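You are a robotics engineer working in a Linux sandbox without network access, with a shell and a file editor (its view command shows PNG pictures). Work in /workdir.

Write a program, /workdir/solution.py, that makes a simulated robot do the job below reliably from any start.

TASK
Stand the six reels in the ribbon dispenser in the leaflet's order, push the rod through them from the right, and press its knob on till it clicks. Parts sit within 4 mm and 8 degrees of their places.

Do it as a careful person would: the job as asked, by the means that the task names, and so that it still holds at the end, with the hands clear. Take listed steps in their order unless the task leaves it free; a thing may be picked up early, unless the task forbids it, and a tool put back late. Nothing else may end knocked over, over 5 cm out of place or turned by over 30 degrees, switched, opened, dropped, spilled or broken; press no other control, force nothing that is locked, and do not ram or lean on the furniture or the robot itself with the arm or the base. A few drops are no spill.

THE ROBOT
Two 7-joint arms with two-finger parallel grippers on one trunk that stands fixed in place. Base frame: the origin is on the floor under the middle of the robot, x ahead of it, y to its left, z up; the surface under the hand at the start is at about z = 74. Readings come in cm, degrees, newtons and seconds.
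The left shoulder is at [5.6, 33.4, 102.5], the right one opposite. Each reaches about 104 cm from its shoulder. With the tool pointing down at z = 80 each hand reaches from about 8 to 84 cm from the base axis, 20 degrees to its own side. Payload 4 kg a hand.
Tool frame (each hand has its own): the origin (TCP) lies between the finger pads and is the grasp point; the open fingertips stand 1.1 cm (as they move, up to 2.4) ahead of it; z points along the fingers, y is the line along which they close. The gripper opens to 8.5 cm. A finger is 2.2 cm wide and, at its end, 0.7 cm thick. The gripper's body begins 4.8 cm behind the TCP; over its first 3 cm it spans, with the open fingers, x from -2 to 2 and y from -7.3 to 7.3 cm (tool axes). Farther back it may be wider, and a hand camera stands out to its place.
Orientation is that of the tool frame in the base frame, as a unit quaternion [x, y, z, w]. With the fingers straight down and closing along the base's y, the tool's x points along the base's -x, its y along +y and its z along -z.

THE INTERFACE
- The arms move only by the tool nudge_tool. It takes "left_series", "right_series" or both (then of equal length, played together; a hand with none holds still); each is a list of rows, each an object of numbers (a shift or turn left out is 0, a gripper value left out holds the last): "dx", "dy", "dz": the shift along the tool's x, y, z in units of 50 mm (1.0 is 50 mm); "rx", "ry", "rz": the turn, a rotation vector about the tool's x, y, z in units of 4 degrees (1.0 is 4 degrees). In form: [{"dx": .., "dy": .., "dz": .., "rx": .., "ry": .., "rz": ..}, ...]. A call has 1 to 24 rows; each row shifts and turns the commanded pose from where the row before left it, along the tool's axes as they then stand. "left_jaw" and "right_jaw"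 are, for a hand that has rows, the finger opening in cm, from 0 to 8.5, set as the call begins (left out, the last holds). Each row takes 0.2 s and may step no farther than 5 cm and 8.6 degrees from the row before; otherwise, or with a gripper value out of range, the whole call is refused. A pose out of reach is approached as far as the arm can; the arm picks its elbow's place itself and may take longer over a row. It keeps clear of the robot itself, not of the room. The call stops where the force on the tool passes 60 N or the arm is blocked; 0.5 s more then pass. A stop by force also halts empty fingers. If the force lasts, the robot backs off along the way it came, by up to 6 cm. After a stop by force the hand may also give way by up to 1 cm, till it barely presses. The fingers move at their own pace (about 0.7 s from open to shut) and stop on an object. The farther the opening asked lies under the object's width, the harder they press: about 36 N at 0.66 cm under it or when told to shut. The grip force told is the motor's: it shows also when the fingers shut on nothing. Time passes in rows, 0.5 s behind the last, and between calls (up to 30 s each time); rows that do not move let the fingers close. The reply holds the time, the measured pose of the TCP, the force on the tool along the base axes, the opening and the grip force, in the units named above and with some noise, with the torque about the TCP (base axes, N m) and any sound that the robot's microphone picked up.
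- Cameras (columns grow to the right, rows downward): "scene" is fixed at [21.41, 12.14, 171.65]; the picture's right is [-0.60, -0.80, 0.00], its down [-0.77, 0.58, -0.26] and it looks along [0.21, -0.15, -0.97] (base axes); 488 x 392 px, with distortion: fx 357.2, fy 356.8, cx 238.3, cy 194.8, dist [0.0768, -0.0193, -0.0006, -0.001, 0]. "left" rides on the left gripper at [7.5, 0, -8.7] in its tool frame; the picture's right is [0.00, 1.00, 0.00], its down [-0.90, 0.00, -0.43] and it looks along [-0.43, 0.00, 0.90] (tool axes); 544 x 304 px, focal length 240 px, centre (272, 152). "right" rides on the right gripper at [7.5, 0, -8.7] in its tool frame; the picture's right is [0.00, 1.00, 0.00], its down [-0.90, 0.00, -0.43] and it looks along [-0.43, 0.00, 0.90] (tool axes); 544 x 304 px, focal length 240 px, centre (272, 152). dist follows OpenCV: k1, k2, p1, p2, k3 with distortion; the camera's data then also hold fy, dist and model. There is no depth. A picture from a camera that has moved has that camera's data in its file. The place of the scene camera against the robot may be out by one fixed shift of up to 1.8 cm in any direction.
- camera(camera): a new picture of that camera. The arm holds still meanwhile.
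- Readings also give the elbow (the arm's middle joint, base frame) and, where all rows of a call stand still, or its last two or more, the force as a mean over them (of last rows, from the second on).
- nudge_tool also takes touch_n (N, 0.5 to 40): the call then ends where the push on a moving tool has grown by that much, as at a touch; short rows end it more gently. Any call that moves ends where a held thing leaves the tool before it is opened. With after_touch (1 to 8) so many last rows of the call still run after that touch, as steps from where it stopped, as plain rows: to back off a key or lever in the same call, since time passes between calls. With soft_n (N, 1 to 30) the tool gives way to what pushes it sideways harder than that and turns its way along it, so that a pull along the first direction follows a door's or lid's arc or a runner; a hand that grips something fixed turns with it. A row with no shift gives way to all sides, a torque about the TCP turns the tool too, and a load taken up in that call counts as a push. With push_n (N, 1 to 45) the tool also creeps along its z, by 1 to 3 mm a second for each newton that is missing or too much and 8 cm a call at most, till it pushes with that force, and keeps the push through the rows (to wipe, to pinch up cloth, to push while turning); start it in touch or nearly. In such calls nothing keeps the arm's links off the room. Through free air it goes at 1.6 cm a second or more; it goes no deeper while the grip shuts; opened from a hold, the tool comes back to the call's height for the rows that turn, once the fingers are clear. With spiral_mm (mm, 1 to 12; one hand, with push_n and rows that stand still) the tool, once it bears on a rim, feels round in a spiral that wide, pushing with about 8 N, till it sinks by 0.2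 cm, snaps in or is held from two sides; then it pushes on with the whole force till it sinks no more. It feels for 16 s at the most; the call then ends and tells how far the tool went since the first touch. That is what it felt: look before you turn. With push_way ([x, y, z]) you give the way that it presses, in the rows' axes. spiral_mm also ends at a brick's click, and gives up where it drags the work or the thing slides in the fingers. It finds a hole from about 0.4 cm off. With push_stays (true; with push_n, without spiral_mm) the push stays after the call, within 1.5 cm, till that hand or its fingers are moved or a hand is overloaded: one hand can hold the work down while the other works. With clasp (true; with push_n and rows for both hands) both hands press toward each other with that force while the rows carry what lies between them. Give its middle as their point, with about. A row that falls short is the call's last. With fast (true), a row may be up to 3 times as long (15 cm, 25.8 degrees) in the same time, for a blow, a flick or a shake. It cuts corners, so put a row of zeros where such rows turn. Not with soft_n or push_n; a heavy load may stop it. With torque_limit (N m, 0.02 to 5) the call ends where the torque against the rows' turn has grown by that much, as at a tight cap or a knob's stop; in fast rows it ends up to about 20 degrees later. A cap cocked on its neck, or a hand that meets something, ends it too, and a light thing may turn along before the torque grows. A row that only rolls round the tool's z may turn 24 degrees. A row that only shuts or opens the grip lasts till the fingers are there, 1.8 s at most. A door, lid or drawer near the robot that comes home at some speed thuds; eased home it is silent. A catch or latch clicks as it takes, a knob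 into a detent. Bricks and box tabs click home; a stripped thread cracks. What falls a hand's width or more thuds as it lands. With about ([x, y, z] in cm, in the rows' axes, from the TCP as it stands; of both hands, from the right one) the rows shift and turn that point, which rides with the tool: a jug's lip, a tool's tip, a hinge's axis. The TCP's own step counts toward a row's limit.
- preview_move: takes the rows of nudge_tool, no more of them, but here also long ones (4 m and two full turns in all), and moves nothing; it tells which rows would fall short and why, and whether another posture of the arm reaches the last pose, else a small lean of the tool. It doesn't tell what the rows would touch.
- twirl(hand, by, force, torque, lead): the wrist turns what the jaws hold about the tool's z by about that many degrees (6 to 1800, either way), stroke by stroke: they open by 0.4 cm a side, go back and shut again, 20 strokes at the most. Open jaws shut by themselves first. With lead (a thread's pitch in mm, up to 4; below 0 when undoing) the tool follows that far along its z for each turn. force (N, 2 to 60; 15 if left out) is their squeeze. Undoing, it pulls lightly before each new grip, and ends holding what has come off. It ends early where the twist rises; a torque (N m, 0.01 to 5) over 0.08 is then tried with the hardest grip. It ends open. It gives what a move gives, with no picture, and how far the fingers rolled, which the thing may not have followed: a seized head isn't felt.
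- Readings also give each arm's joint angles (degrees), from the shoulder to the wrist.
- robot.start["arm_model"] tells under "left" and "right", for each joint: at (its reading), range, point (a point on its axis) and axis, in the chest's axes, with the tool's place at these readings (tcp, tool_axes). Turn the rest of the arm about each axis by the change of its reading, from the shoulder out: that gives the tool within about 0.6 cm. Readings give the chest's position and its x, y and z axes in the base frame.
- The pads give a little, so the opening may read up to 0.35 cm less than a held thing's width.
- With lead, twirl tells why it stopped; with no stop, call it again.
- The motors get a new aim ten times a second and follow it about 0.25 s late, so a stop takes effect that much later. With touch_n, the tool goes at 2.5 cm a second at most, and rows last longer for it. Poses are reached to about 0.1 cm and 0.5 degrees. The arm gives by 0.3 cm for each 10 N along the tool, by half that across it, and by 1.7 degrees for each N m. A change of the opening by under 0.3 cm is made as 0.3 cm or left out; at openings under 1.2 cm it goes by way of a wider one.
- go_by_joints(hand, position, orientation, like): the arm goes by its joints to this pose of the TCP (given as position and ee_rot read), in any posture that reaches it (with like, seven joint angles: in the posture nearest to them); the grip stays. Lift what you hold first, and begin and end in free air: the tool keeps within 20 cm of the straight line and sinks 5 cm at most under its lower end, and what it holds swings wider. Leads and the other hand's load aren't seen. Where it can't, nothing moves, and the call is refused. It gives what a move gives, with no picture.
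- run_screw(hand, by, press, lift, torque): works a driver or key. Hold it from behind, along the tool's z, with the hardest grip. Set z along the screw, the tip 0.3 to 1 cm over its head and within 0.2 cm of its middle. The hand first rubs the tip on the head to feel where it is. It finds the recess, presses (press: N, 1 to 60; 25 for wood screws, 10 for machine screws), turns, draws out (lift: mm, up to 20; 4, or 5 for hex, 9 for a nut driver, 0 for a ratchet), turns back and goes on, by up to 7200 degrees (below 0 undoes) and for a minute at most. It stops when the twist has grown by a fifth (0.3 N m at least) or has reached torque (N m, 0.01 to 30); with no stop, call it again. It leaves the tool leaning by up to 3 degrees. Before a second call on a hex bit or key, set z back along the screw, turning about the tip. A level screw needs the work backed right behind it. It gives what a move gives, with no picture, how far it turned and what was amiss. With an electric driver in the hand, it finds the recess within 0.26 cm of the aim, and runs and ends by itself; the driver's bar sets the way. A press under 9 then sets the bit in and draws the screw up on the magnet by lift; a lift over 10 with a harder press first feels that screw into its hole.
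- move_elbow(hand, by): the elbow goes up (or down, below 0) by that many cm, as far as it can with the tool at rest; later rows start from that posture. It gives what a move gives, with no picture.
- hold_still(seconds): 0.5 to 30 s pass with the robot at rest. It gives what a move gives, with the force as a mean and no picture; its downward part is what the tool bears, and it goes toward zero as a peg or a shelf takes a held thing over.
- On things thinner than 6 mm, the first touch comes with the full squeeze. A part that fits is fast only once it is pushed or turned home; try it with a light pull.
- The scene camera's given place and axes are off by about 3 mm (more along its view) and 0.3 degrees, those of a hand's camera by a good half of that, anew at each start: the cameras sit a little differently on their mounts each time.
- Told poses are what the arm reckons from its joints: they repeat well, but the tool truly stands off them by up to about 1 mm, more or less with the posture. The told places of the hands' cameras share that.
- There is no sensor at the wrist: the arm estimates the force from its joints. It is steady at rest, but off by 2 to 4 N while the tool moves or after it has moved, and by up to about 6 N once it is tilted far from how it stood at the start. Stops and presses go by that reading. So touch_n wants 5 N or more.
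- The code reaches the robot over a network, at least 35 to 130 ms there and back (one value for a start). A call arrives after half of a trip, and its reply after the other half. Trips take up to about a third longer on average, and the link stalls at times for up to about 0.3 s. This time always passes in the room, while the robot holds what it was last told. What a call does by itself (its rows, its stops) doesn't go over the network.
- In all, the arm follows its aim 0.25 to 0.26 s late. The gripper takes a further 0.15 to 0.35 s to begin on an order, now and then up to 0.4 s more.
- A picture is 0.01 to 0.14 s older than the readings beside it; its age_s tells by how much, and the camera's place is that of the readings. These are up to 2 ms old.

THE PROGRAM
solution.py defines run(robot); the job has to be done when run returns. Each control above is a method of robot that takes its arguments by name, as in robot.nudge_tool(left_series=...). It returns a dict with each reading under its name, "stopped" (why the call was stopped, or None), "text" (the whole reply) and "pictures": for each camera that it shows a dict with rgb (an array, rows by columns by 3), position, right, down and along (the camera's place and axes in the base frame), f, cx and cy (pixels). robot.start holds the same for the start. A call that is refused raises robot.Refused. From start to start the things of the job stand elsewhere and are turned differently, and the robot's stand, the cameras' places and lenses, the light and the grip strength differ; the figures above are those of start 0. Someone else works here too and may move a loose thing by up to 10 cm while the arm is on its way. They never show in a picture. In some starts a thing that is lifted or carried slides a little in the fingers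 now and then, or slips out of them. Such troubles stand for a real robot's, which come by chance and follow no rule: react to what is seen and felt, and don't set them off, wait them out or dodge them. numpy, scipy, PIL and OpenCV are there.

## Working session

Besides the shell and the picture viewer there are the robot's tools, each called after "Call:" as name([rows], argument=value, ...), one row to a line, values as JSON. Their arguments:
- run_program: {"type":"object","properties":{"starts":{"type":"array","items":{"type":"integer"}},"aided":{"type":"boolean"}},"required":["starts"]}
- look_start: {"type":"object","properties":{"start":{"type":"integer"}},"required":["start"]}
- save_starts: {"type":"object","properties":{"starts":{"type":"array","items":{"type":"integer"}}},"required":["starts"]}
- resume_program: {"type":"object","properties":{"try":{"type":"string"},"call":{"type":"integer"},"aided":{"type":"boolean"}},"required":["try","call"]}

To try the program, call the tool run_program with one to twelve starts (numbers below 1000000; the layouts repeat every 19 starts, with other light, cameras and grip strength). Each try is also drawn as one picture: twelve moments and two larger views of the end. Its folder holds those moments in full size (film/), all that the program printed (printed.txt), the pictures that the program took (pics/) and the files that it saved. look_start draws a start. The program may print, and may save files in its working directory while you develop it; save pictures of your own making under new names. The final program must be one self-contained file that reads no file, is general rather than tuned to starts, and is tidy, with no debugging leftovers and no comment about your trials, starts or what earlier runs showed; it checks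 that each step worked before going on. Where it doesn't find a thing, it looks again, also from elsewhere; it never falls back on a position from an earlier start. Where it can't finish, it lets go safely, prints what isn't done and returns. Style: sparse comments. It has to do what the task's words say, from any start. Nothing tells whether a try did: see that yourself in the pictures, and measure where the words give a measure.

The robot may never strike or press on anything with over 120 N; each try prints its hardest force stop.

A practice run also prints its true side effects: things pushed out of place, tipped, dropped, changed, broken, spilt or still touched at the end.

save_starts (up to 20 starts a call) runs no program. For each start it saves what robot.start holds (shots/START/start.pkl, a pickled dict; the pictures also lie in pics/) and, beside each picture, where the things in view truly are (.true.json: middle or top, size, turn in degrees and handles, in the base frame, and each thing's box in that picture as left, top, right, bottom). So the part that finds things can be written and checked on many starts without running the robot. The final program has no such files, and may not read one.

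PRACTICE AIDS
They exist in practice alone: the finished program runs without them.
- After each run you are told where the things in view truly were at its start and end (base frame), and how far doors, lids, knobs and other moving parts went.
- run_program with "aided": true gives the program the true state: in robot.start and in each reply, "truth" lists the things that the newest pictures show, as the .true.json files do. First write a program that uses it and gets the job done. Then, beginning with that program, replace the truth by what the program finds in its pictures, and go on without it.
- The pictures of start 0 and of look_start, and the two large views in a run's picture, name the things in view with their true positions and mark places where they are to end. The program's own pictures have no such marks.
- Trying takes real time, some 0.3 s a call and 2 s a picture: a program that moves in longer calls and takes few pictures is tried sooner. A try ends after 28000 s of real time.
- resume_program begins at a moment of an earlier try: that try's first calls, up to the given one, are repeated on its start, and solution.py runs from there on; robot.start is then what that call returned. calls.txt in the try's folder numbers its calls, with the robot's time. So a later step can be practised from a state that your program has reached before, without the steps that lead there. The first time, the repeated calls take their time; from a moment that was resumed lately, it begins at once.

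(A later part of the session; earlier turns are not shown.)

View /workdir/pics/m1.png

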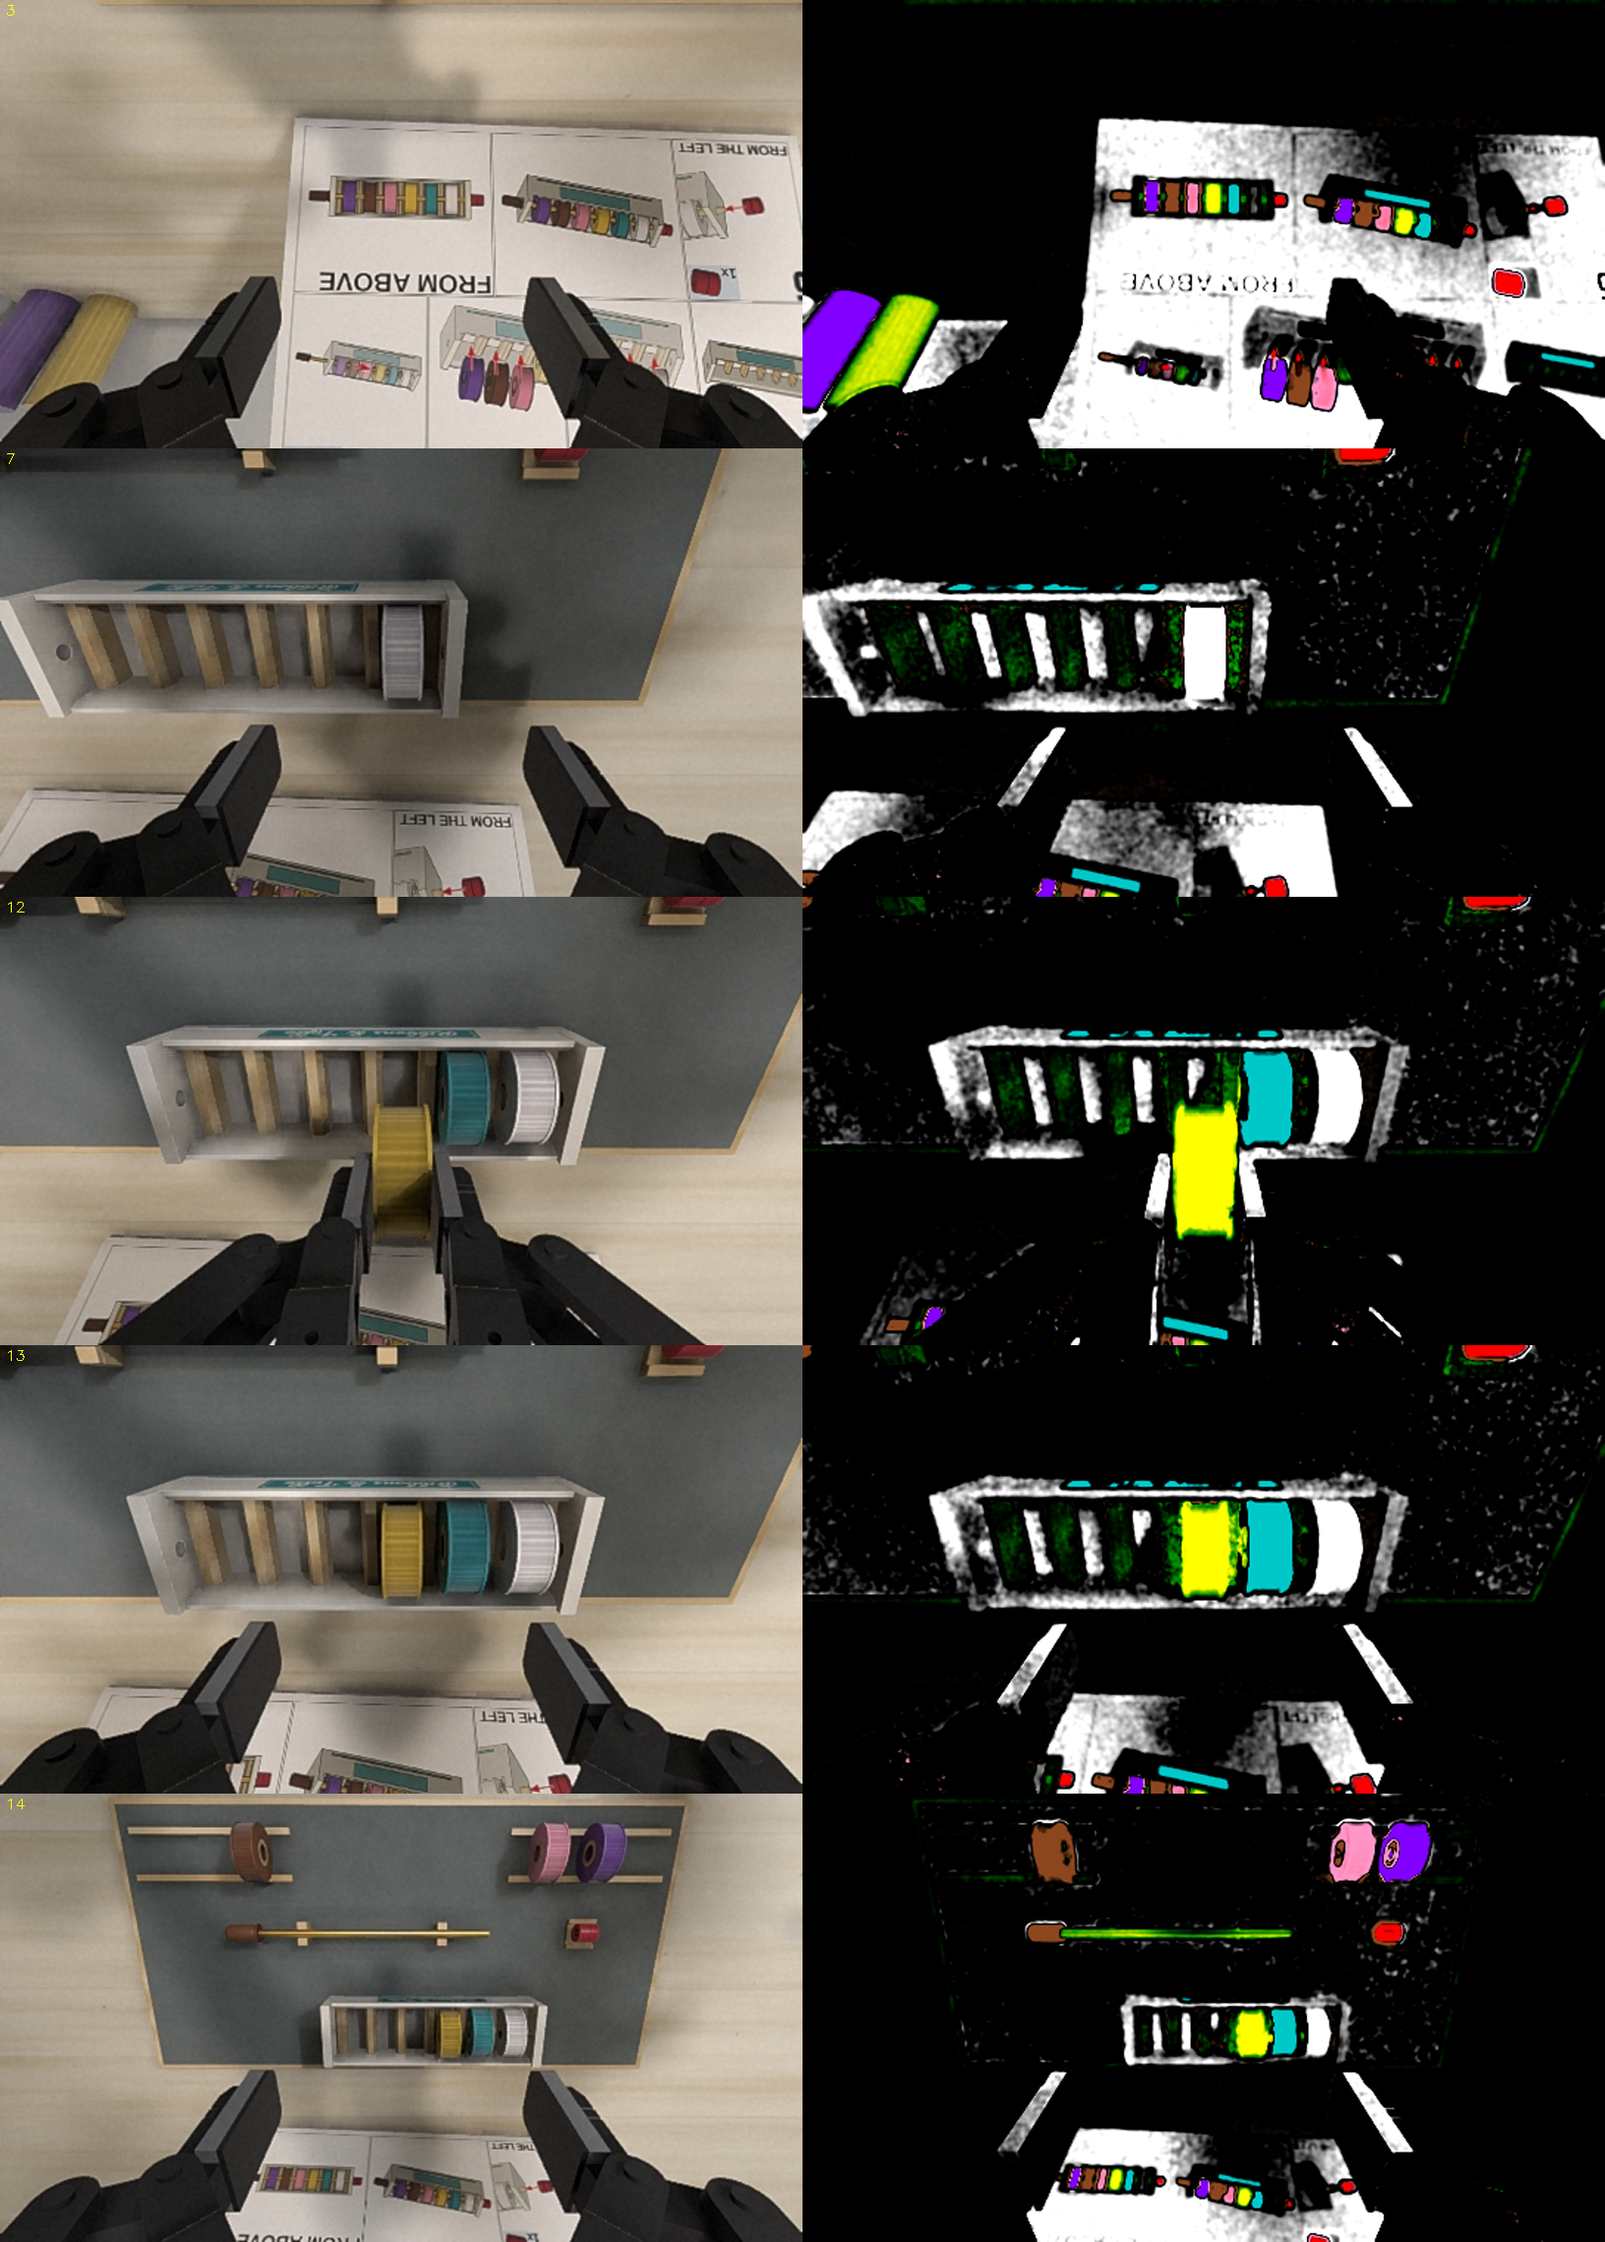

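```bash
cd /workdir && cat src/a_vision.py
```

```text
"""Stand six reels in a ribbon dispenser, push the rod through and press its knob on.

Lengths are in cm, angles in degrees, poses are 4 x 4 matrices. Every part has its own
y along its axis; the dispenser's y points to the left and its origin lies between its holes.
"""
import itertools

import cv2
import numpy as np
from scipy.optimize import linear_sum_assignment
from scipy.spatial.transform import Rotation

X, Y, Z = np.eye(3)
TABLE_Z = 74.0
BOARD_HEIGHT, BOARD_HALF = 0.6, (15.0, 30.0)
HOLE_HEIGHT, HALF_LENGTH, HALF_WIDTH, WALL = 3.9, 11.7, 3.4, 0.9
SLOT_PITCH = 3.4
REEL_RADIUS, REEL_WIDTH = 2.7, 2.0
SHAFT_RADIUS, SHAFT_LENGTH, HANDLE_RADIUS, HANDLE_LENGTH = 0.4, 24.6, 0.88, 3.4
KNOB_RADIUS, KNOB_LENGTH = 1.0, 2.2
KNOB_SEAT = SHAFT_LENGTH - HALF_LENGTH
REEL_TINTS = ("white", "brown", "pink", "purple", "teal", "yellow")

# Colour classes as (least hue, most hue, least saturation, most saturation) in log chroma,
# taken against the board's mat.
TINTS = {
    "teal": (150, 200, 0.22, 9), "purple": (40, 75, 0.3, 9), "pink": (2, 33, 0.24, 0.62),
    "red": (-14, 17, 0.62, 9), "brown": (-43, -14, 0.24, 0.8), "yellow": (-86, -65, 0.46, 9),
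    "brass": (-84, -55, 0.3, 9),
}
WHITE_CHROMA = (0.07, 0.02)


def unit(v):
    return v / np.maximum(np.linalg.norm(v, axis=-1, keepdims=True), 1e-9)


def shift(x=0.0, y=0.0, z=0.0):
    pose = np.eye(4)
    pose[:3, 3] = x, y, z
    return pose


def spin(rotvec):
    pose = np.eye(4)
    pose[:3, :3] = Rotation.from_rotvec(rotvec, degrees=True).as_matrix()
    return pose


def placed(point, yaw=0.0, rise=0.0):
    return shift(*point) @ spin(Z * yaw) @ spin(X * rise)


def carry(pose, points):
    return np.asarray(points, float) @ pose[:3, :3].T + pose[:3, 3]


def inverse(pose):
    return np.linalg.inv(pose)


def origin(pose):
    return pose[:3, 3].copy()


def yaw_of(pose):
    return np.degrees(np.arctan2(-pose[0, 1], pose[1, 1]))


def rise_of(pose):
    return np.degrees(np.arcsin(np.clip(pose[2, 1], -1, 1)))


def wrap(angle, middle=0.0, period=360.0):
    return (angle - middle + period / 2) % period - period / 2 + middle


def rotvec_of(pose):
    return Rotation.from_matrix(pose[:3, :3]).as_rotvec(degrees=True)


def ramp(value, width):
    return np.clip(value / width + 0.5, 0, 1)


class Box:
    def __init__(self, low, high):
        self.low, self.high = np.minimum(low, high), np.maximum(low, high)
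        self.corners = np.array(list(itertools.product(*zip(self.low, self.high))))

    def blocks(self, points, eye):
        way = eye - points + 1e-9
        a, b = (self.low + 0.03 - points) / way, (self.high - 0.03 - points) / way
        return np.minimum(a, b).max(1).clip(0) < np.maximum(a, b).min(1).clip(None, 1)


class Lines:
    """Straight edges. With a tint they bound a patch of that colour around `centre`."""

    def __init__(self, segments, spacing, tint=None, centre=(0, 0, 0)):
        self.tint, self.centre = tint, np.array(centre, float)
        points, tangents = [], []
        for a, b in np.array(segments, float):
            count = max(2, round(np.linalg.norm(b - a) / spacing))
            points.append(a + np.outer((np.arange(count) + 0.5) / count, b - a))
            tangents.append(np.tile(unit(b - a), (count, 1)))
        self.points, self.tangents = np.vstack(points), np.vstack(tangents)

    def outline(self, eye):
        return self.points, self.tangents


class Cylinder:
    def __init__(self, radius, start, end, tint=None, bevel=0.05, rims=(0, 1)):
        self.radius, self.ends, self.tint, self.bevel, self.rims = radius, (start, end), tint, bevel, rims
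        self.centre = Y * (start + end) / 2
        angles = np.linspace(0, 2 * np.pi, int(16 + 16 * radius), endpoint=False)
        self.ring = np.stack([np.cos(angles), 0 * angles, np.sin(angles)], 1)
        self.corners = np.vstack([self.ring * radius + Y * y for y in self.ends])

    def outline(self, eye):
        """The silhouette as seen from `eye`."""
        radius, ends = self.radius - self.bevel, (self.ends[0] + self.bevel, self.ends[1] - self.bevel)
        points, tangents = [], []
        for k in self.rims:
            cap_seen = (eye[1] - ends[k]) * (2 * k - 1) > 0
            ring = self.ring[(self.ring @ eye > radius) != cap_seen]
            points.append(ring * radius + Y * ends[k])
            tangents.append(np.cross(ring, Y))
        distance = np.hypot(eye[0], eye[2])
        if distance > radius:
            along = np.linspace(ends[0] + 0.2, ends[1] - 0.2, int(5 + 2.5 * (ends[1] - ends[0])))
            for side in (1, -1):
                angle = np.arctan2(eye[2], eye[0]) + side * np.arccos(radius / distance)
                points.append(np.outer(along, Y) + radius * np.array([np.cos(angle), 0, np.sin(angle)]))
                tangents.append(np.tile(Y, (len(along), 1)))
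        points, tangents = np.vstack(points), np.vstack(tangents)
        outward = unit(np.cross(tangents, eye - points))
        outward *= np.sign((outward * (points - self.centre)).sum(1, keepdims=True))
        return points + self.bevel * outward, tangents

    def blocks(self, points, eye):
        way = eye - points + 1e-9
        a, b = ((y - points[:, 1]) / way[:, 1] for y in (self.ends[0] + 0.03, self.ends[1] - 0.03))
        first, last = np.minimum(a, b).clip(0), np.maximum(a, b).clip(None, 1)
        flat, flat_way = points[:, ::2], way[:, ::2]
        nearest = np.clip(-(flat * flat_way).sum(1) / (flat_way ** 2).sum(1), first, last)
        return (first < last) & (np.linalg.norm(flat + flat_way * nearest[:, None], axis=1) < self.radius - 0.03)


class Shape:
    def __init__(self, parts, solids=None):
        self.parts, self.solids = parts, parts if solids is None else solids


def dispenser_shape():
    """The labelled side, which is the lower one, lies toward -x."""
    w, outer, inner, foot, top = HALF_WIDTH, HALF_LENGTH, HALF_LENGTH - WALL, -HOLE_HEIGHT, 1.6
    ends, solids = [], [Box((-w, -outer, foot), (w, outer, -REEL_RADIUS))]
    for s in (1, -1):
        ends += [[(-w, s * y, z), (w, s * y, z)] for y, z in ((outer, top), (inner, top), (outer, foot))]
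        for x in (w, -w):
            ends += [[(x, s * inner, top), (x, s * outer, top)], [(x, s * outer, foot), (x, s * outer, top)]]
        solids += [Box((-w, s * inner, foot), (w, s * outer, top))]
    solids += [Box((x, -outer, foot), (np.sign(x) * w, outer, z)) for x, z in ((-3.1, 0.3), (-2.78, -0.08), (3.1, 1.1))]
    rims = (-w, 0.3), (-3.1, 0.3), (-2.78, -0.08), (w, 1.1), (3.1, 1.1), (-w, foot), (w, foot)
    sides = [[(x, -inner, z), (x, inner, z)] for x, z in rims]
    ring = Cylinder(0.5, 0, 0).ring[::2] * 0.5
    holes = [[a + Y * y, b + Y * y] for y in (outer, -outer) for a, b in zip(ring, np.roll(ring, 1, 0))]
    return Shape([Lines(ends + holes, 0.3), Lines(sides, 0.9)], solids)


def board_shape():
    corners = [(14.4 * x, 29.4 * y, 0) for x, y in ((1, 1), (1, -1), (-1, -1), (-1, 1), (1, 1))]
    return Shape([Lines(list(zip(corners, corners[1:])), 0.8, "dark")], [])


def pads_shape():
    """The outline of the fully open finger pads, in the tool frame."""
    inner, half, tip, corner, outer, root = 4.258, 1.066, 1.111, 0.934, 4.93, -2.608
    edges = np.array([
        [(-half, inner, -2.4), (-half, inner, 0.5)], [(-0.6, inner, tip), (0.6, inner, tip)],
        [(1.0, inner + 0.1, corner), (1.0, inner + 0.6, corner)], [(half, outer, 0.25), (half, outer, 0.7)],
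        [(-half, inner + 0.1, root), (-half, inner + 0.4, root)]])
    return Shape([Lines(edges * (1, s, 1), 0.12, "dark", (0, s * 4.6, -0.8)) for s in (1, -1)], [])


def reel_shape(tint):
    return Shape([Cylinder(REEL_RADIUS, -REEL_WIDTH / 2, REEL_WIDTH / 2, tint)])


DISPENSER, BOARD, PADS = dispenser_shape(), board_shape(), pads_shape()
SHAPES = {tint: reel_shape(tint) for tint in REEL_TINTS}
SHAPES["knob"] = Shape([Cylinder(KNOB_RADIUS, -KNOB_LENGTH / 2, KNOB_LENGTH / 2, "red", bevel=0.25)])
# The rod's origin is its tip.
SHAFT = Shape([Cylinder(SHAFT_RADIUS, -SHAFT_LENGTH, 0, "brass", bevel=0.15, rims=(1,))])
HANDLE = Shape([Cylinder(HANDLE_RADIUS, -SHAFT_LENGTH - HANDLE_LENGTH, -SHAFT_LENGTH, "brown", bevel=0.2)])
SHAPES["rod"] = Shape(SHAFT.parts + HANDLE.parts)
MOUNT = shift(7.51, 0, -8.68) @ spin(Y * -25.5) @ spin(Z * 90)


def fingertip(opening):
    """How far the fingertips stand ahead of the TCP."""
    return np.sqrt(5.7 ** 2 - (opening / 2 - 0.62) ** 2) - 3.3


class View:
    """A hand camera's picture, with the camera's pose."""

    def __init__(self, picture, tool, mount, opening):
        self.tool, self.eye = tool, tool @ mount
        self.focal, self.middle = picture["f"], np.array([picture["cx"], picture["cy"]]) - 0.5
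        raw = np.asarray(picture["rgb"], np.float32)
        self.rgb = cv2.GaussianBlur(raw, (0, 0), 0.6)
        self.log = np.log(cv2.GaussianBlur(raw, (0, 0), 0.8) + 4)
        self.chroma = self.log[..., ::2] - self.log[..., 1:2]
        self.maps = {}
        self.free = np.ones(raw.shape[:2], np.uint8)
        half, tip = opening / 2, fingertip(opening)
        for s in (1, -1):
            finger = Box((-1.1, s * half, tip - 3.8), (1.1, s * (half + 1.4), tip))
            knuckle = Box((-1.5, s * (half + 0.4), tip - 5.0), (1.7, s * (half + 2.9), tip - 3.0))
            link = Box((-1.5, s * 1.5, -7.0), (2.0, s * 6.8, -6.0))
            self.hide(carry(tool, finger.corners))
            self.hide(carry(tool, np.vstack([knuckle.corners, link.corners])))

    def balance(self, board, fallback):
        """Take colours against the board's mat; returns the mat's own, or `fallback` if little of it shows."""
        inner = self.cover(carry(board, np.array([(1, 1, 0), (1, -1, 0), (-1, -1, 0), (-1, 1, 0)]) * (13, 28, 0)))
        chroma = self.chroma[(inner & self.free > 0) & (np.linalg.norm(self.chroma - fallback, axis=2) < 0.2)]
        mat = np.median(chroma, axis=0) if len(chroma) > 25000 else fallback
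        self.chroma -= np.float32(mat)
        return mat

    def project(self, points):
        local = carry(inverse(self.eye), points)
        return local[..., :2] / np.maximum(local[..., 2:], 0.5) * self.focal + self.middle

    def on_level(self, pixel, z):
        ray = self.eye[:3, :3] @ np.append((np.array(pixel) - self.middle) / self.focal, 1)
        return origin(self.eye) + ray * (z - self.eye[2, 3]) / min(ray[2], -0.05)

    def cover(self, points):
        mask = np.zeros_like(self.free)
        hull = cv2.convexHull(np.round(self.project(points).clip(-4000, 4000) * 8).astype(np.int32))
        return cv2.fillConvexPoly(mask, hull, 1, shift=3)

    def hide(self, points):
        self.free[cv2.dilate(self.cover(points), np.ones((3, 3))) > 0] = 0

    def sample(self, image, pixels, border=cv2.BORDER_REPLICATE):
        pixels = np.float32(pixels if pixels.ndim == 3 else pixels[:, None])
        return cv2.remap(image, pixels, None, cv2.INTER_LINEAR, borderMode=border)

    def shows(self, pixels):
        inside = ((pixels > 2) & (pixels < np.array(self.free.shape[::-1]) - 3)).all(1)
        return inside & (self.sample(self.free, pixels)[:, 0] > 0)

    def map(self, tint):
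        """How much each pixel belongs to a colour class, from 0 to 1."""
        if tint not in self.maps:
            if tint == "dark":
                found = 1 - self.rgb.mean(2) / np.percentile(self.rgb, 90)
            elif tint == "white":
                off = np.linalg.norm(cv2.GaussianBlur(self.chroma, (0, 0), 0.8) - np.float32(WHITE_CHROMA), axis=2)
                light = self.log.mean(2)
                found = ramp(0.048 - off, 0.03) * ramp(light - np.median(light) + 0.55, 0.3)
            else:
                low, high, least, most = TINTS[tint]
                saturation = np.linalg.norm(self.chroma, axis=2)
                hue = wrap(np.degrees(np.arctan2(self.chroma[..., 1], self.chroma[..., 0])), (low + high) / 2)
                found = (ramp(np.minimum(hue - low, high - hue), 8)
                         * ramp(saturation - least, 0.6 * least) * ramp(most - saturation, 0.1))
            self.maps[tint] = np.float32(found)
        return self.maps[tint]

    def edges(self, tint, pixels, normals, reach):
        """The offset to the best edge along each normal, and whether there is one."""
        steps = np.arange(-reach - 0.75, reach + 0.76, 0.25)
        line = pixels[:, None] + normals[:, None] * steps[:, None]
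        aside = (normals[:, ::-1] * (1, -1))[:, None]
        image = self.map(tint) if tint else self.rgb
        profile = sum(self.sample(image, line + k * aside) for k in (-1, 0, 1)) / 3
        drop = profile[:, :-6] - profile[:, 6:]
        if not tint:
            drop = 2.5 * np.linalg.norm(drop, axis=2) / (profile.mean((1, 2))[:, None] + 30)
        steps = steps[3:-3]
        inner = drop[:, 1:-1]
        peaks = (inner >= drop[:, :-2]) & (inner > drop[:, 2:])
        merit = peaks * inner * (1 - 0.5 * (steps[1:-1] / reach) ** 2)
        rows, best = np.arange(len(drop)), merit.argmax(1) + 1
        a, b, c = (drop[rows, best + k] for k in (-1, 0, 1))
        offset = steps[best] + 0.125 * (a - c) / np.minimum(a - 2 * b + c, -1e-6)
        return offset, merit.max(1) > 0.1


def seen_outline(view, shape, part, pose, blockers=()):
    """Visible outline points of a part: world points, pixels and outward pixel normals."""
    points, tangents = part.outline(carry(inverse(pose), origin(view.eye)))
    ahead, points = carry(pose, points + 0.01 * tangents), carry(pose, points)
    pixels = view.project(points)
    normals = unit(view.project(ahead) - pixels)[:, ::-1] * (1, -1)
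    normals[((pixels - view.project(carry(pose, part.centre))) * normals).sum(1) < 0] *= -1
    seen = view.shows(pixels)
    for other, other_pose in [(shape, pose), *blockers]:
        back = inverse(other_pose)
        for solid in other.solids:
            seen &= ~solid.blocks(carry(back, points), carry(back, origin(view.eye)))
    return points[seen], pixels[seen], normals[seen]


def fit(views, shape, pose, freedom, reaches=(4, 3, 2, 1.5), about=None, blockers=()):
    """Fit a shape's outline to the pictures' edges.

    `freedom` tells how far it may be expected to shift along and turn round the axes of the frame
    `about`. Returns the pose and, for the worst part, the share of its outline that lies on an edge.
    """
    about = pose if about is None else about
    # The seventh unknown is how much colour patches are swollen by blur.
    stiffness = np.diag(1 / np.maximum([*freedom, 1.0], 1e-4) ** 2)
    moved = np.zeros(7)
    for reach in reaches:
        rows = []
        for view, (index, part) in itertools.product(views, enumerate(shape.parts)):
            points, pixels, normals = seen_outline(view, shape, part, pose, blockers)
            if len(points):
                pull = np.stack([((view.project(points + 0.01 * axis) - pixels) * normals).sum(1) * 100
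                                 for axis in about[:3, :3].T], 1)
                twist = np.radians(np.cross(carry(inverse(about), points), pull))
                constants = np.tile((part.tint in (*TINTS, "white"), index), (len(points), 1))
                rows.append(np.column_stack([pull, twist, constants, *view.edges(part.tint, pixels, normals, reach)]))
        if sum(map(len, rows)) < 12:
            return pose, 0.0
        rows, step = np.vstack(rows), np.zeros(7)
        slopes, (indices, offsets, found) = rows[:, :7], rows[:, 7:].T
        for scale in np.array([1, 0.6, 0.35, 0.25]) * reach:
            weighted = slopes.T * found / (1 + ((offsets - slopes @ step) / scale) ** 2)
            step = np.linalg.solve(weighted @ slopes + stiffness, weighted @ offsets - stiffness @ moved)
        moved[:6] += step[:6]
        pose = about @ shift(*step[:3]) @ spin(step[3:6]) @ inverse(about) @ pose
    hits = found * (abs(offsets - slopes @ step) < 0.5 * reach)
    return pose, min(hits[indices == k].sum() / ((indices == k).sum() + 3) for k in range(len(shape.parts)))


def scan(views, shape, centre, reach, yaws, cell=0.25, keep=4):
    """Search a level area for a shape's top outline; returns the likeliest poses, best first."""
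    groups = {}
    for part in shape.parts:
        points, tangents = part.outline(Z * 1e4)
        for point, tangent in zip(points, tangents):
            across = int(abs(tangent[0]) > 0.7)
            if point[2] > -1 and abs(tangent[2]) < 0.7:
                sign = np.sign((point - part.centre)[across])
                groups.setdefault((part.tint, round(point[2] * 2) / 2, across), []).append((*point[:2], sign))
    size = np.ceil(abs(np.vstack(list(groups.values()))[:, :2]).max(0) / cell).astype(int) + 1
    span = round(reach / cell)
    grid = np.dstack(np.meshgrid(*(np.arange(-n, n + 1) * cell for n in size + span), indexing="ij"))
    found = []
    for yaw in yaws:
        frame, total = placed(centre, yaw), 0
        for view, ((tint, z, across), members) in itertools.product(views, groups.items()):
            pixels = view.project(carry(frame, np.dstack([grid, np.full(grid.shape[:2], z)])))
            plan = cv2.GaussianBlur(view.sample(view.map(tint) if tint else view.rgb, pixels), (0, 0), 0.8)
            slope = [cv2.Sobel(plan, -1, k, 1 - k, ksize=1) for k in (across, 1 - across)]
            if tint:
                edge = -np.clip(slope[0] * 5, -1, 1)
            else:
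                own, other = (np.linalg.norm(s, axis=2) / (plan.mean(2) + 30) for s in slope)
                edge = (own - other) / (own + other + 0.25)
            edge *= view.sample(view.free, pixels, cv2.BORDER_CONSTANT)
            kernel = np.zeros(2 * size + 1, np.float32)
            for x, y, sign in members:
                kernel[round(x / cell) + size[0], round(y / cell) + size[1]] += sign if tint else 1
            total = total + cv2.filter2D(edge, -1, kernel)[size[0]:-size[0], size[1]:-size[1]]
        best = np.array(np.unravel_index(total.argmax(), total.shape))
        found.append((total.max(), frame @ shift(*(best - span) * cell)))
    return [pose for _, pose in sorted(found, key=lambda item: -item[0])[:keep]]


def patches(view, tint, least_area, most=5):
    """The largest patches of a colour, as (convex mask, centre pixel)."""
    mask = cv2.morphologyEx(np.uint8(view.map(tint) > 0.5) & view.free, cv2.MORPH_OPEN, np.ones((2, 2)))
    outlines = cv2.findContours(mask, cv2.RETR_EXTERNAL, cv2.CHAIN_APPROX_SIMPLE)[0]
    found = []
    for outline in sorted(outlines, key=cv2.contourArea, reverse=True)[:most]:
        if cv2.contourArea(outline) >= least_area:
            patch = cv2.fillConvexPoly(np.zeros_like(mask), cv2.convexHull(outline), 1)
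            found.append((patch, np.argwhere(patch).mean(0)[::-1]))
    return found


def overlap(view, body, pose, patch):
    cover = view.cover(carry(pose, body.corners))
    return np.count_nonzero(cover & patch) / max(1, np.count_nonzero(cover & view.free | patch))


def ground(board, point):
    """The height of the board or the table under a point."""
    return board[2, 3] - BOARD_HEIGHT * np.any(abs(carry(inverse(board), point)[:2]) > BOARD_HALF)


def near_board(board, point):
    return np.all(abs(carry(inverse(board), point)[:2]) < np.add(BOARD_HALF, 13))


def find_board(views, centre):
    poses = scan(views, BOARD, centre, 30, np.arange(-20, 21, 2), cell=0.4, keep=3)
    return max((fit(views, BOARD, pose, [1, 1, 0.5, 0, 0, 2]) for pose in poses), key=lambda found: found[1])


def follow_dispenser(views, pose, blockers=()):
    """The dispenser's pose, given that it is still within a centimetre of `pose`."""
    starts = [pose @ shift(x, y) for x in (0, -0.4, 0.4) for y in (0, -0.5, 0.5)]
    fits = (fit(views, DISPENSER, start, [0.3, 0.3, 0.01, 0, 0, 1.5], (3, 2, 1.5, 1.2), blockers=blockers)
            for start in starts)
    return max(fits, key=lambda found: found[1])


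def find_dispenser(views, centre, reach, yaws, contents=()):
    """`contents` are the shapes that stand in it, with their poses in its frame."""
    starts = [pose @ shift(x) @ spin(Z * flip) for pose in scan(views, DISPENSER, centre, reach, yaws, keep=3)
              for x in (-0.8, -0.4, 0, 0.4, 0.8) for flip in (0, 180)]
    fits = (fit(views, DISPENSER, start, [0.3, 0.3, 0.01, 0, 0, 1.5], (3, 2, 1.5, 1.2),
                blockers=[(shape, start @ pose) for shape, pose in contents]) for start in starts)
    return max(fits, key=lambda found: found[1])


def find_round(view, shape, board, raised=0.0):
    """A reel or the knob, on its rim or on a face; `raised` is how high its holder may keep it."""
    body = shape.parts[0]
    rests = [(body.radius + lift, yaw, 0) for lift in {0, raised} for yaw in range(-90, 90, 15)]
    rests.append((body.ends[1], 0, 90))
    guesses = []
    for patch, centre in patches(view, body.tint, 30):
        point = view.on_level(centre, board[2, 3] + body.radius)
        if near_board(board, point):
            for height, yaw, rise in rests:
                pose = placed(view.on_level(centre, ground(board, point) + height), yaw_of(board) + yaw, rise)
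                guesses.append((overlap(view, body, pose, patch), pose, patch))
    best = None, 0.0
    for _, pose, patch in sorted(guesses, key=lambda guess: -guess[0])[:4]:
        freedom = [0.6, 0.6, 0.01, 0, 0, 8 * (rise_of(pose) < 45)]
        pose, support = fit([view], shape, pose, freedom, (6, 4, 3, 2), placed(origin(pose), yaw_of(board)))
        score = overlap(view, body, pose, patch)
        if support > 0.4 and score > max(0.6, best[1]):
            best = pose, score
    return best[0]


def find_rod(view, board):
    best = None, 0.3
    yaws, along = np.radians(np.arange(360)), np.arange(3, SHAFT_LENGTH, 0.3)
    for (patch, centre), height in itertools.product(patches(view, "brown", 30), (1.0, 2.0)):
        point = view.on_level(centre, board[2, 3] + height)
        if not near_board(board, point):
            continue
        rays = point + np.stack([-np.sin(yaws), np.cos(yaws), 0 * yaws], 1)[:, None] * along[:, None]
        yaw = view.sample(view.map("brass"), view.project(rays), cv2.BORDER_CONSTANT).sum(1).argmax()
        pose = placed(point, yaw) @ shift(0, SHAFT_LENGTH + HANDLE_LENGTH / 2)
        pose, support = fit([view], SHAPES["rod"], pose, [0.5, 0.5, 0.2, 0.5, 0, 2], about=placed(point, yaw))
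        if support > best[1] and overlap(view, HANDLE.parts[0], pose, patch) > 0.5:
            best = pose, support
    return best[0]


def read_order(view, level):
    """The reels' colours, from the knob's end on, in the leaflet's picture of the finished dispenser."""
    maps = np.dstack([view.map(tint) for tint in REEL_TINTS[1:]])
    maps = np.dstack([(1 - maps.max(2)) * (view.log.mean(2) > np.median(view.log) - 0.5), maps])
    places = (2.5 - np.arange(6)) * SLOT_PITCH
    best = None, 0.5
    for (_, knob), (_, handle) in itertools.product(patches(view, "red", 4, 10), patches(view, "brown", 4, 20)):
        knob, handle = view.on_level(knob, level), view.on_level(handle, level)
        if not 8 < np.linalg.norm(knob - handle) < 20:
            continue
        line = knob + np.outer((KNOB_SEAT - places) / (KNOB_SEAT + HALF_LENGTH + HANDLE_LENGTH / 2), handle - knob)
        across = np.cross(handle - knob, Z) * 0.04
        pixels = view.project(line[:, None] + np.outer((-1, 0, 1), across))
        shares = np.column_stack([view.sample(np.float32(tint), pixels).mean(1) for tint in maps.transpose(2, 0, 1)])
        slots, tints = linear_sum_assignment(shares, maximize=True)
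        if shares[slots, tints].min() > best[1] and view.shows(pixels[:, 1]).all():
            best = [REEL_TINTS[k] for k in tints], shares[slots, tints].min()
    return best[0]
```

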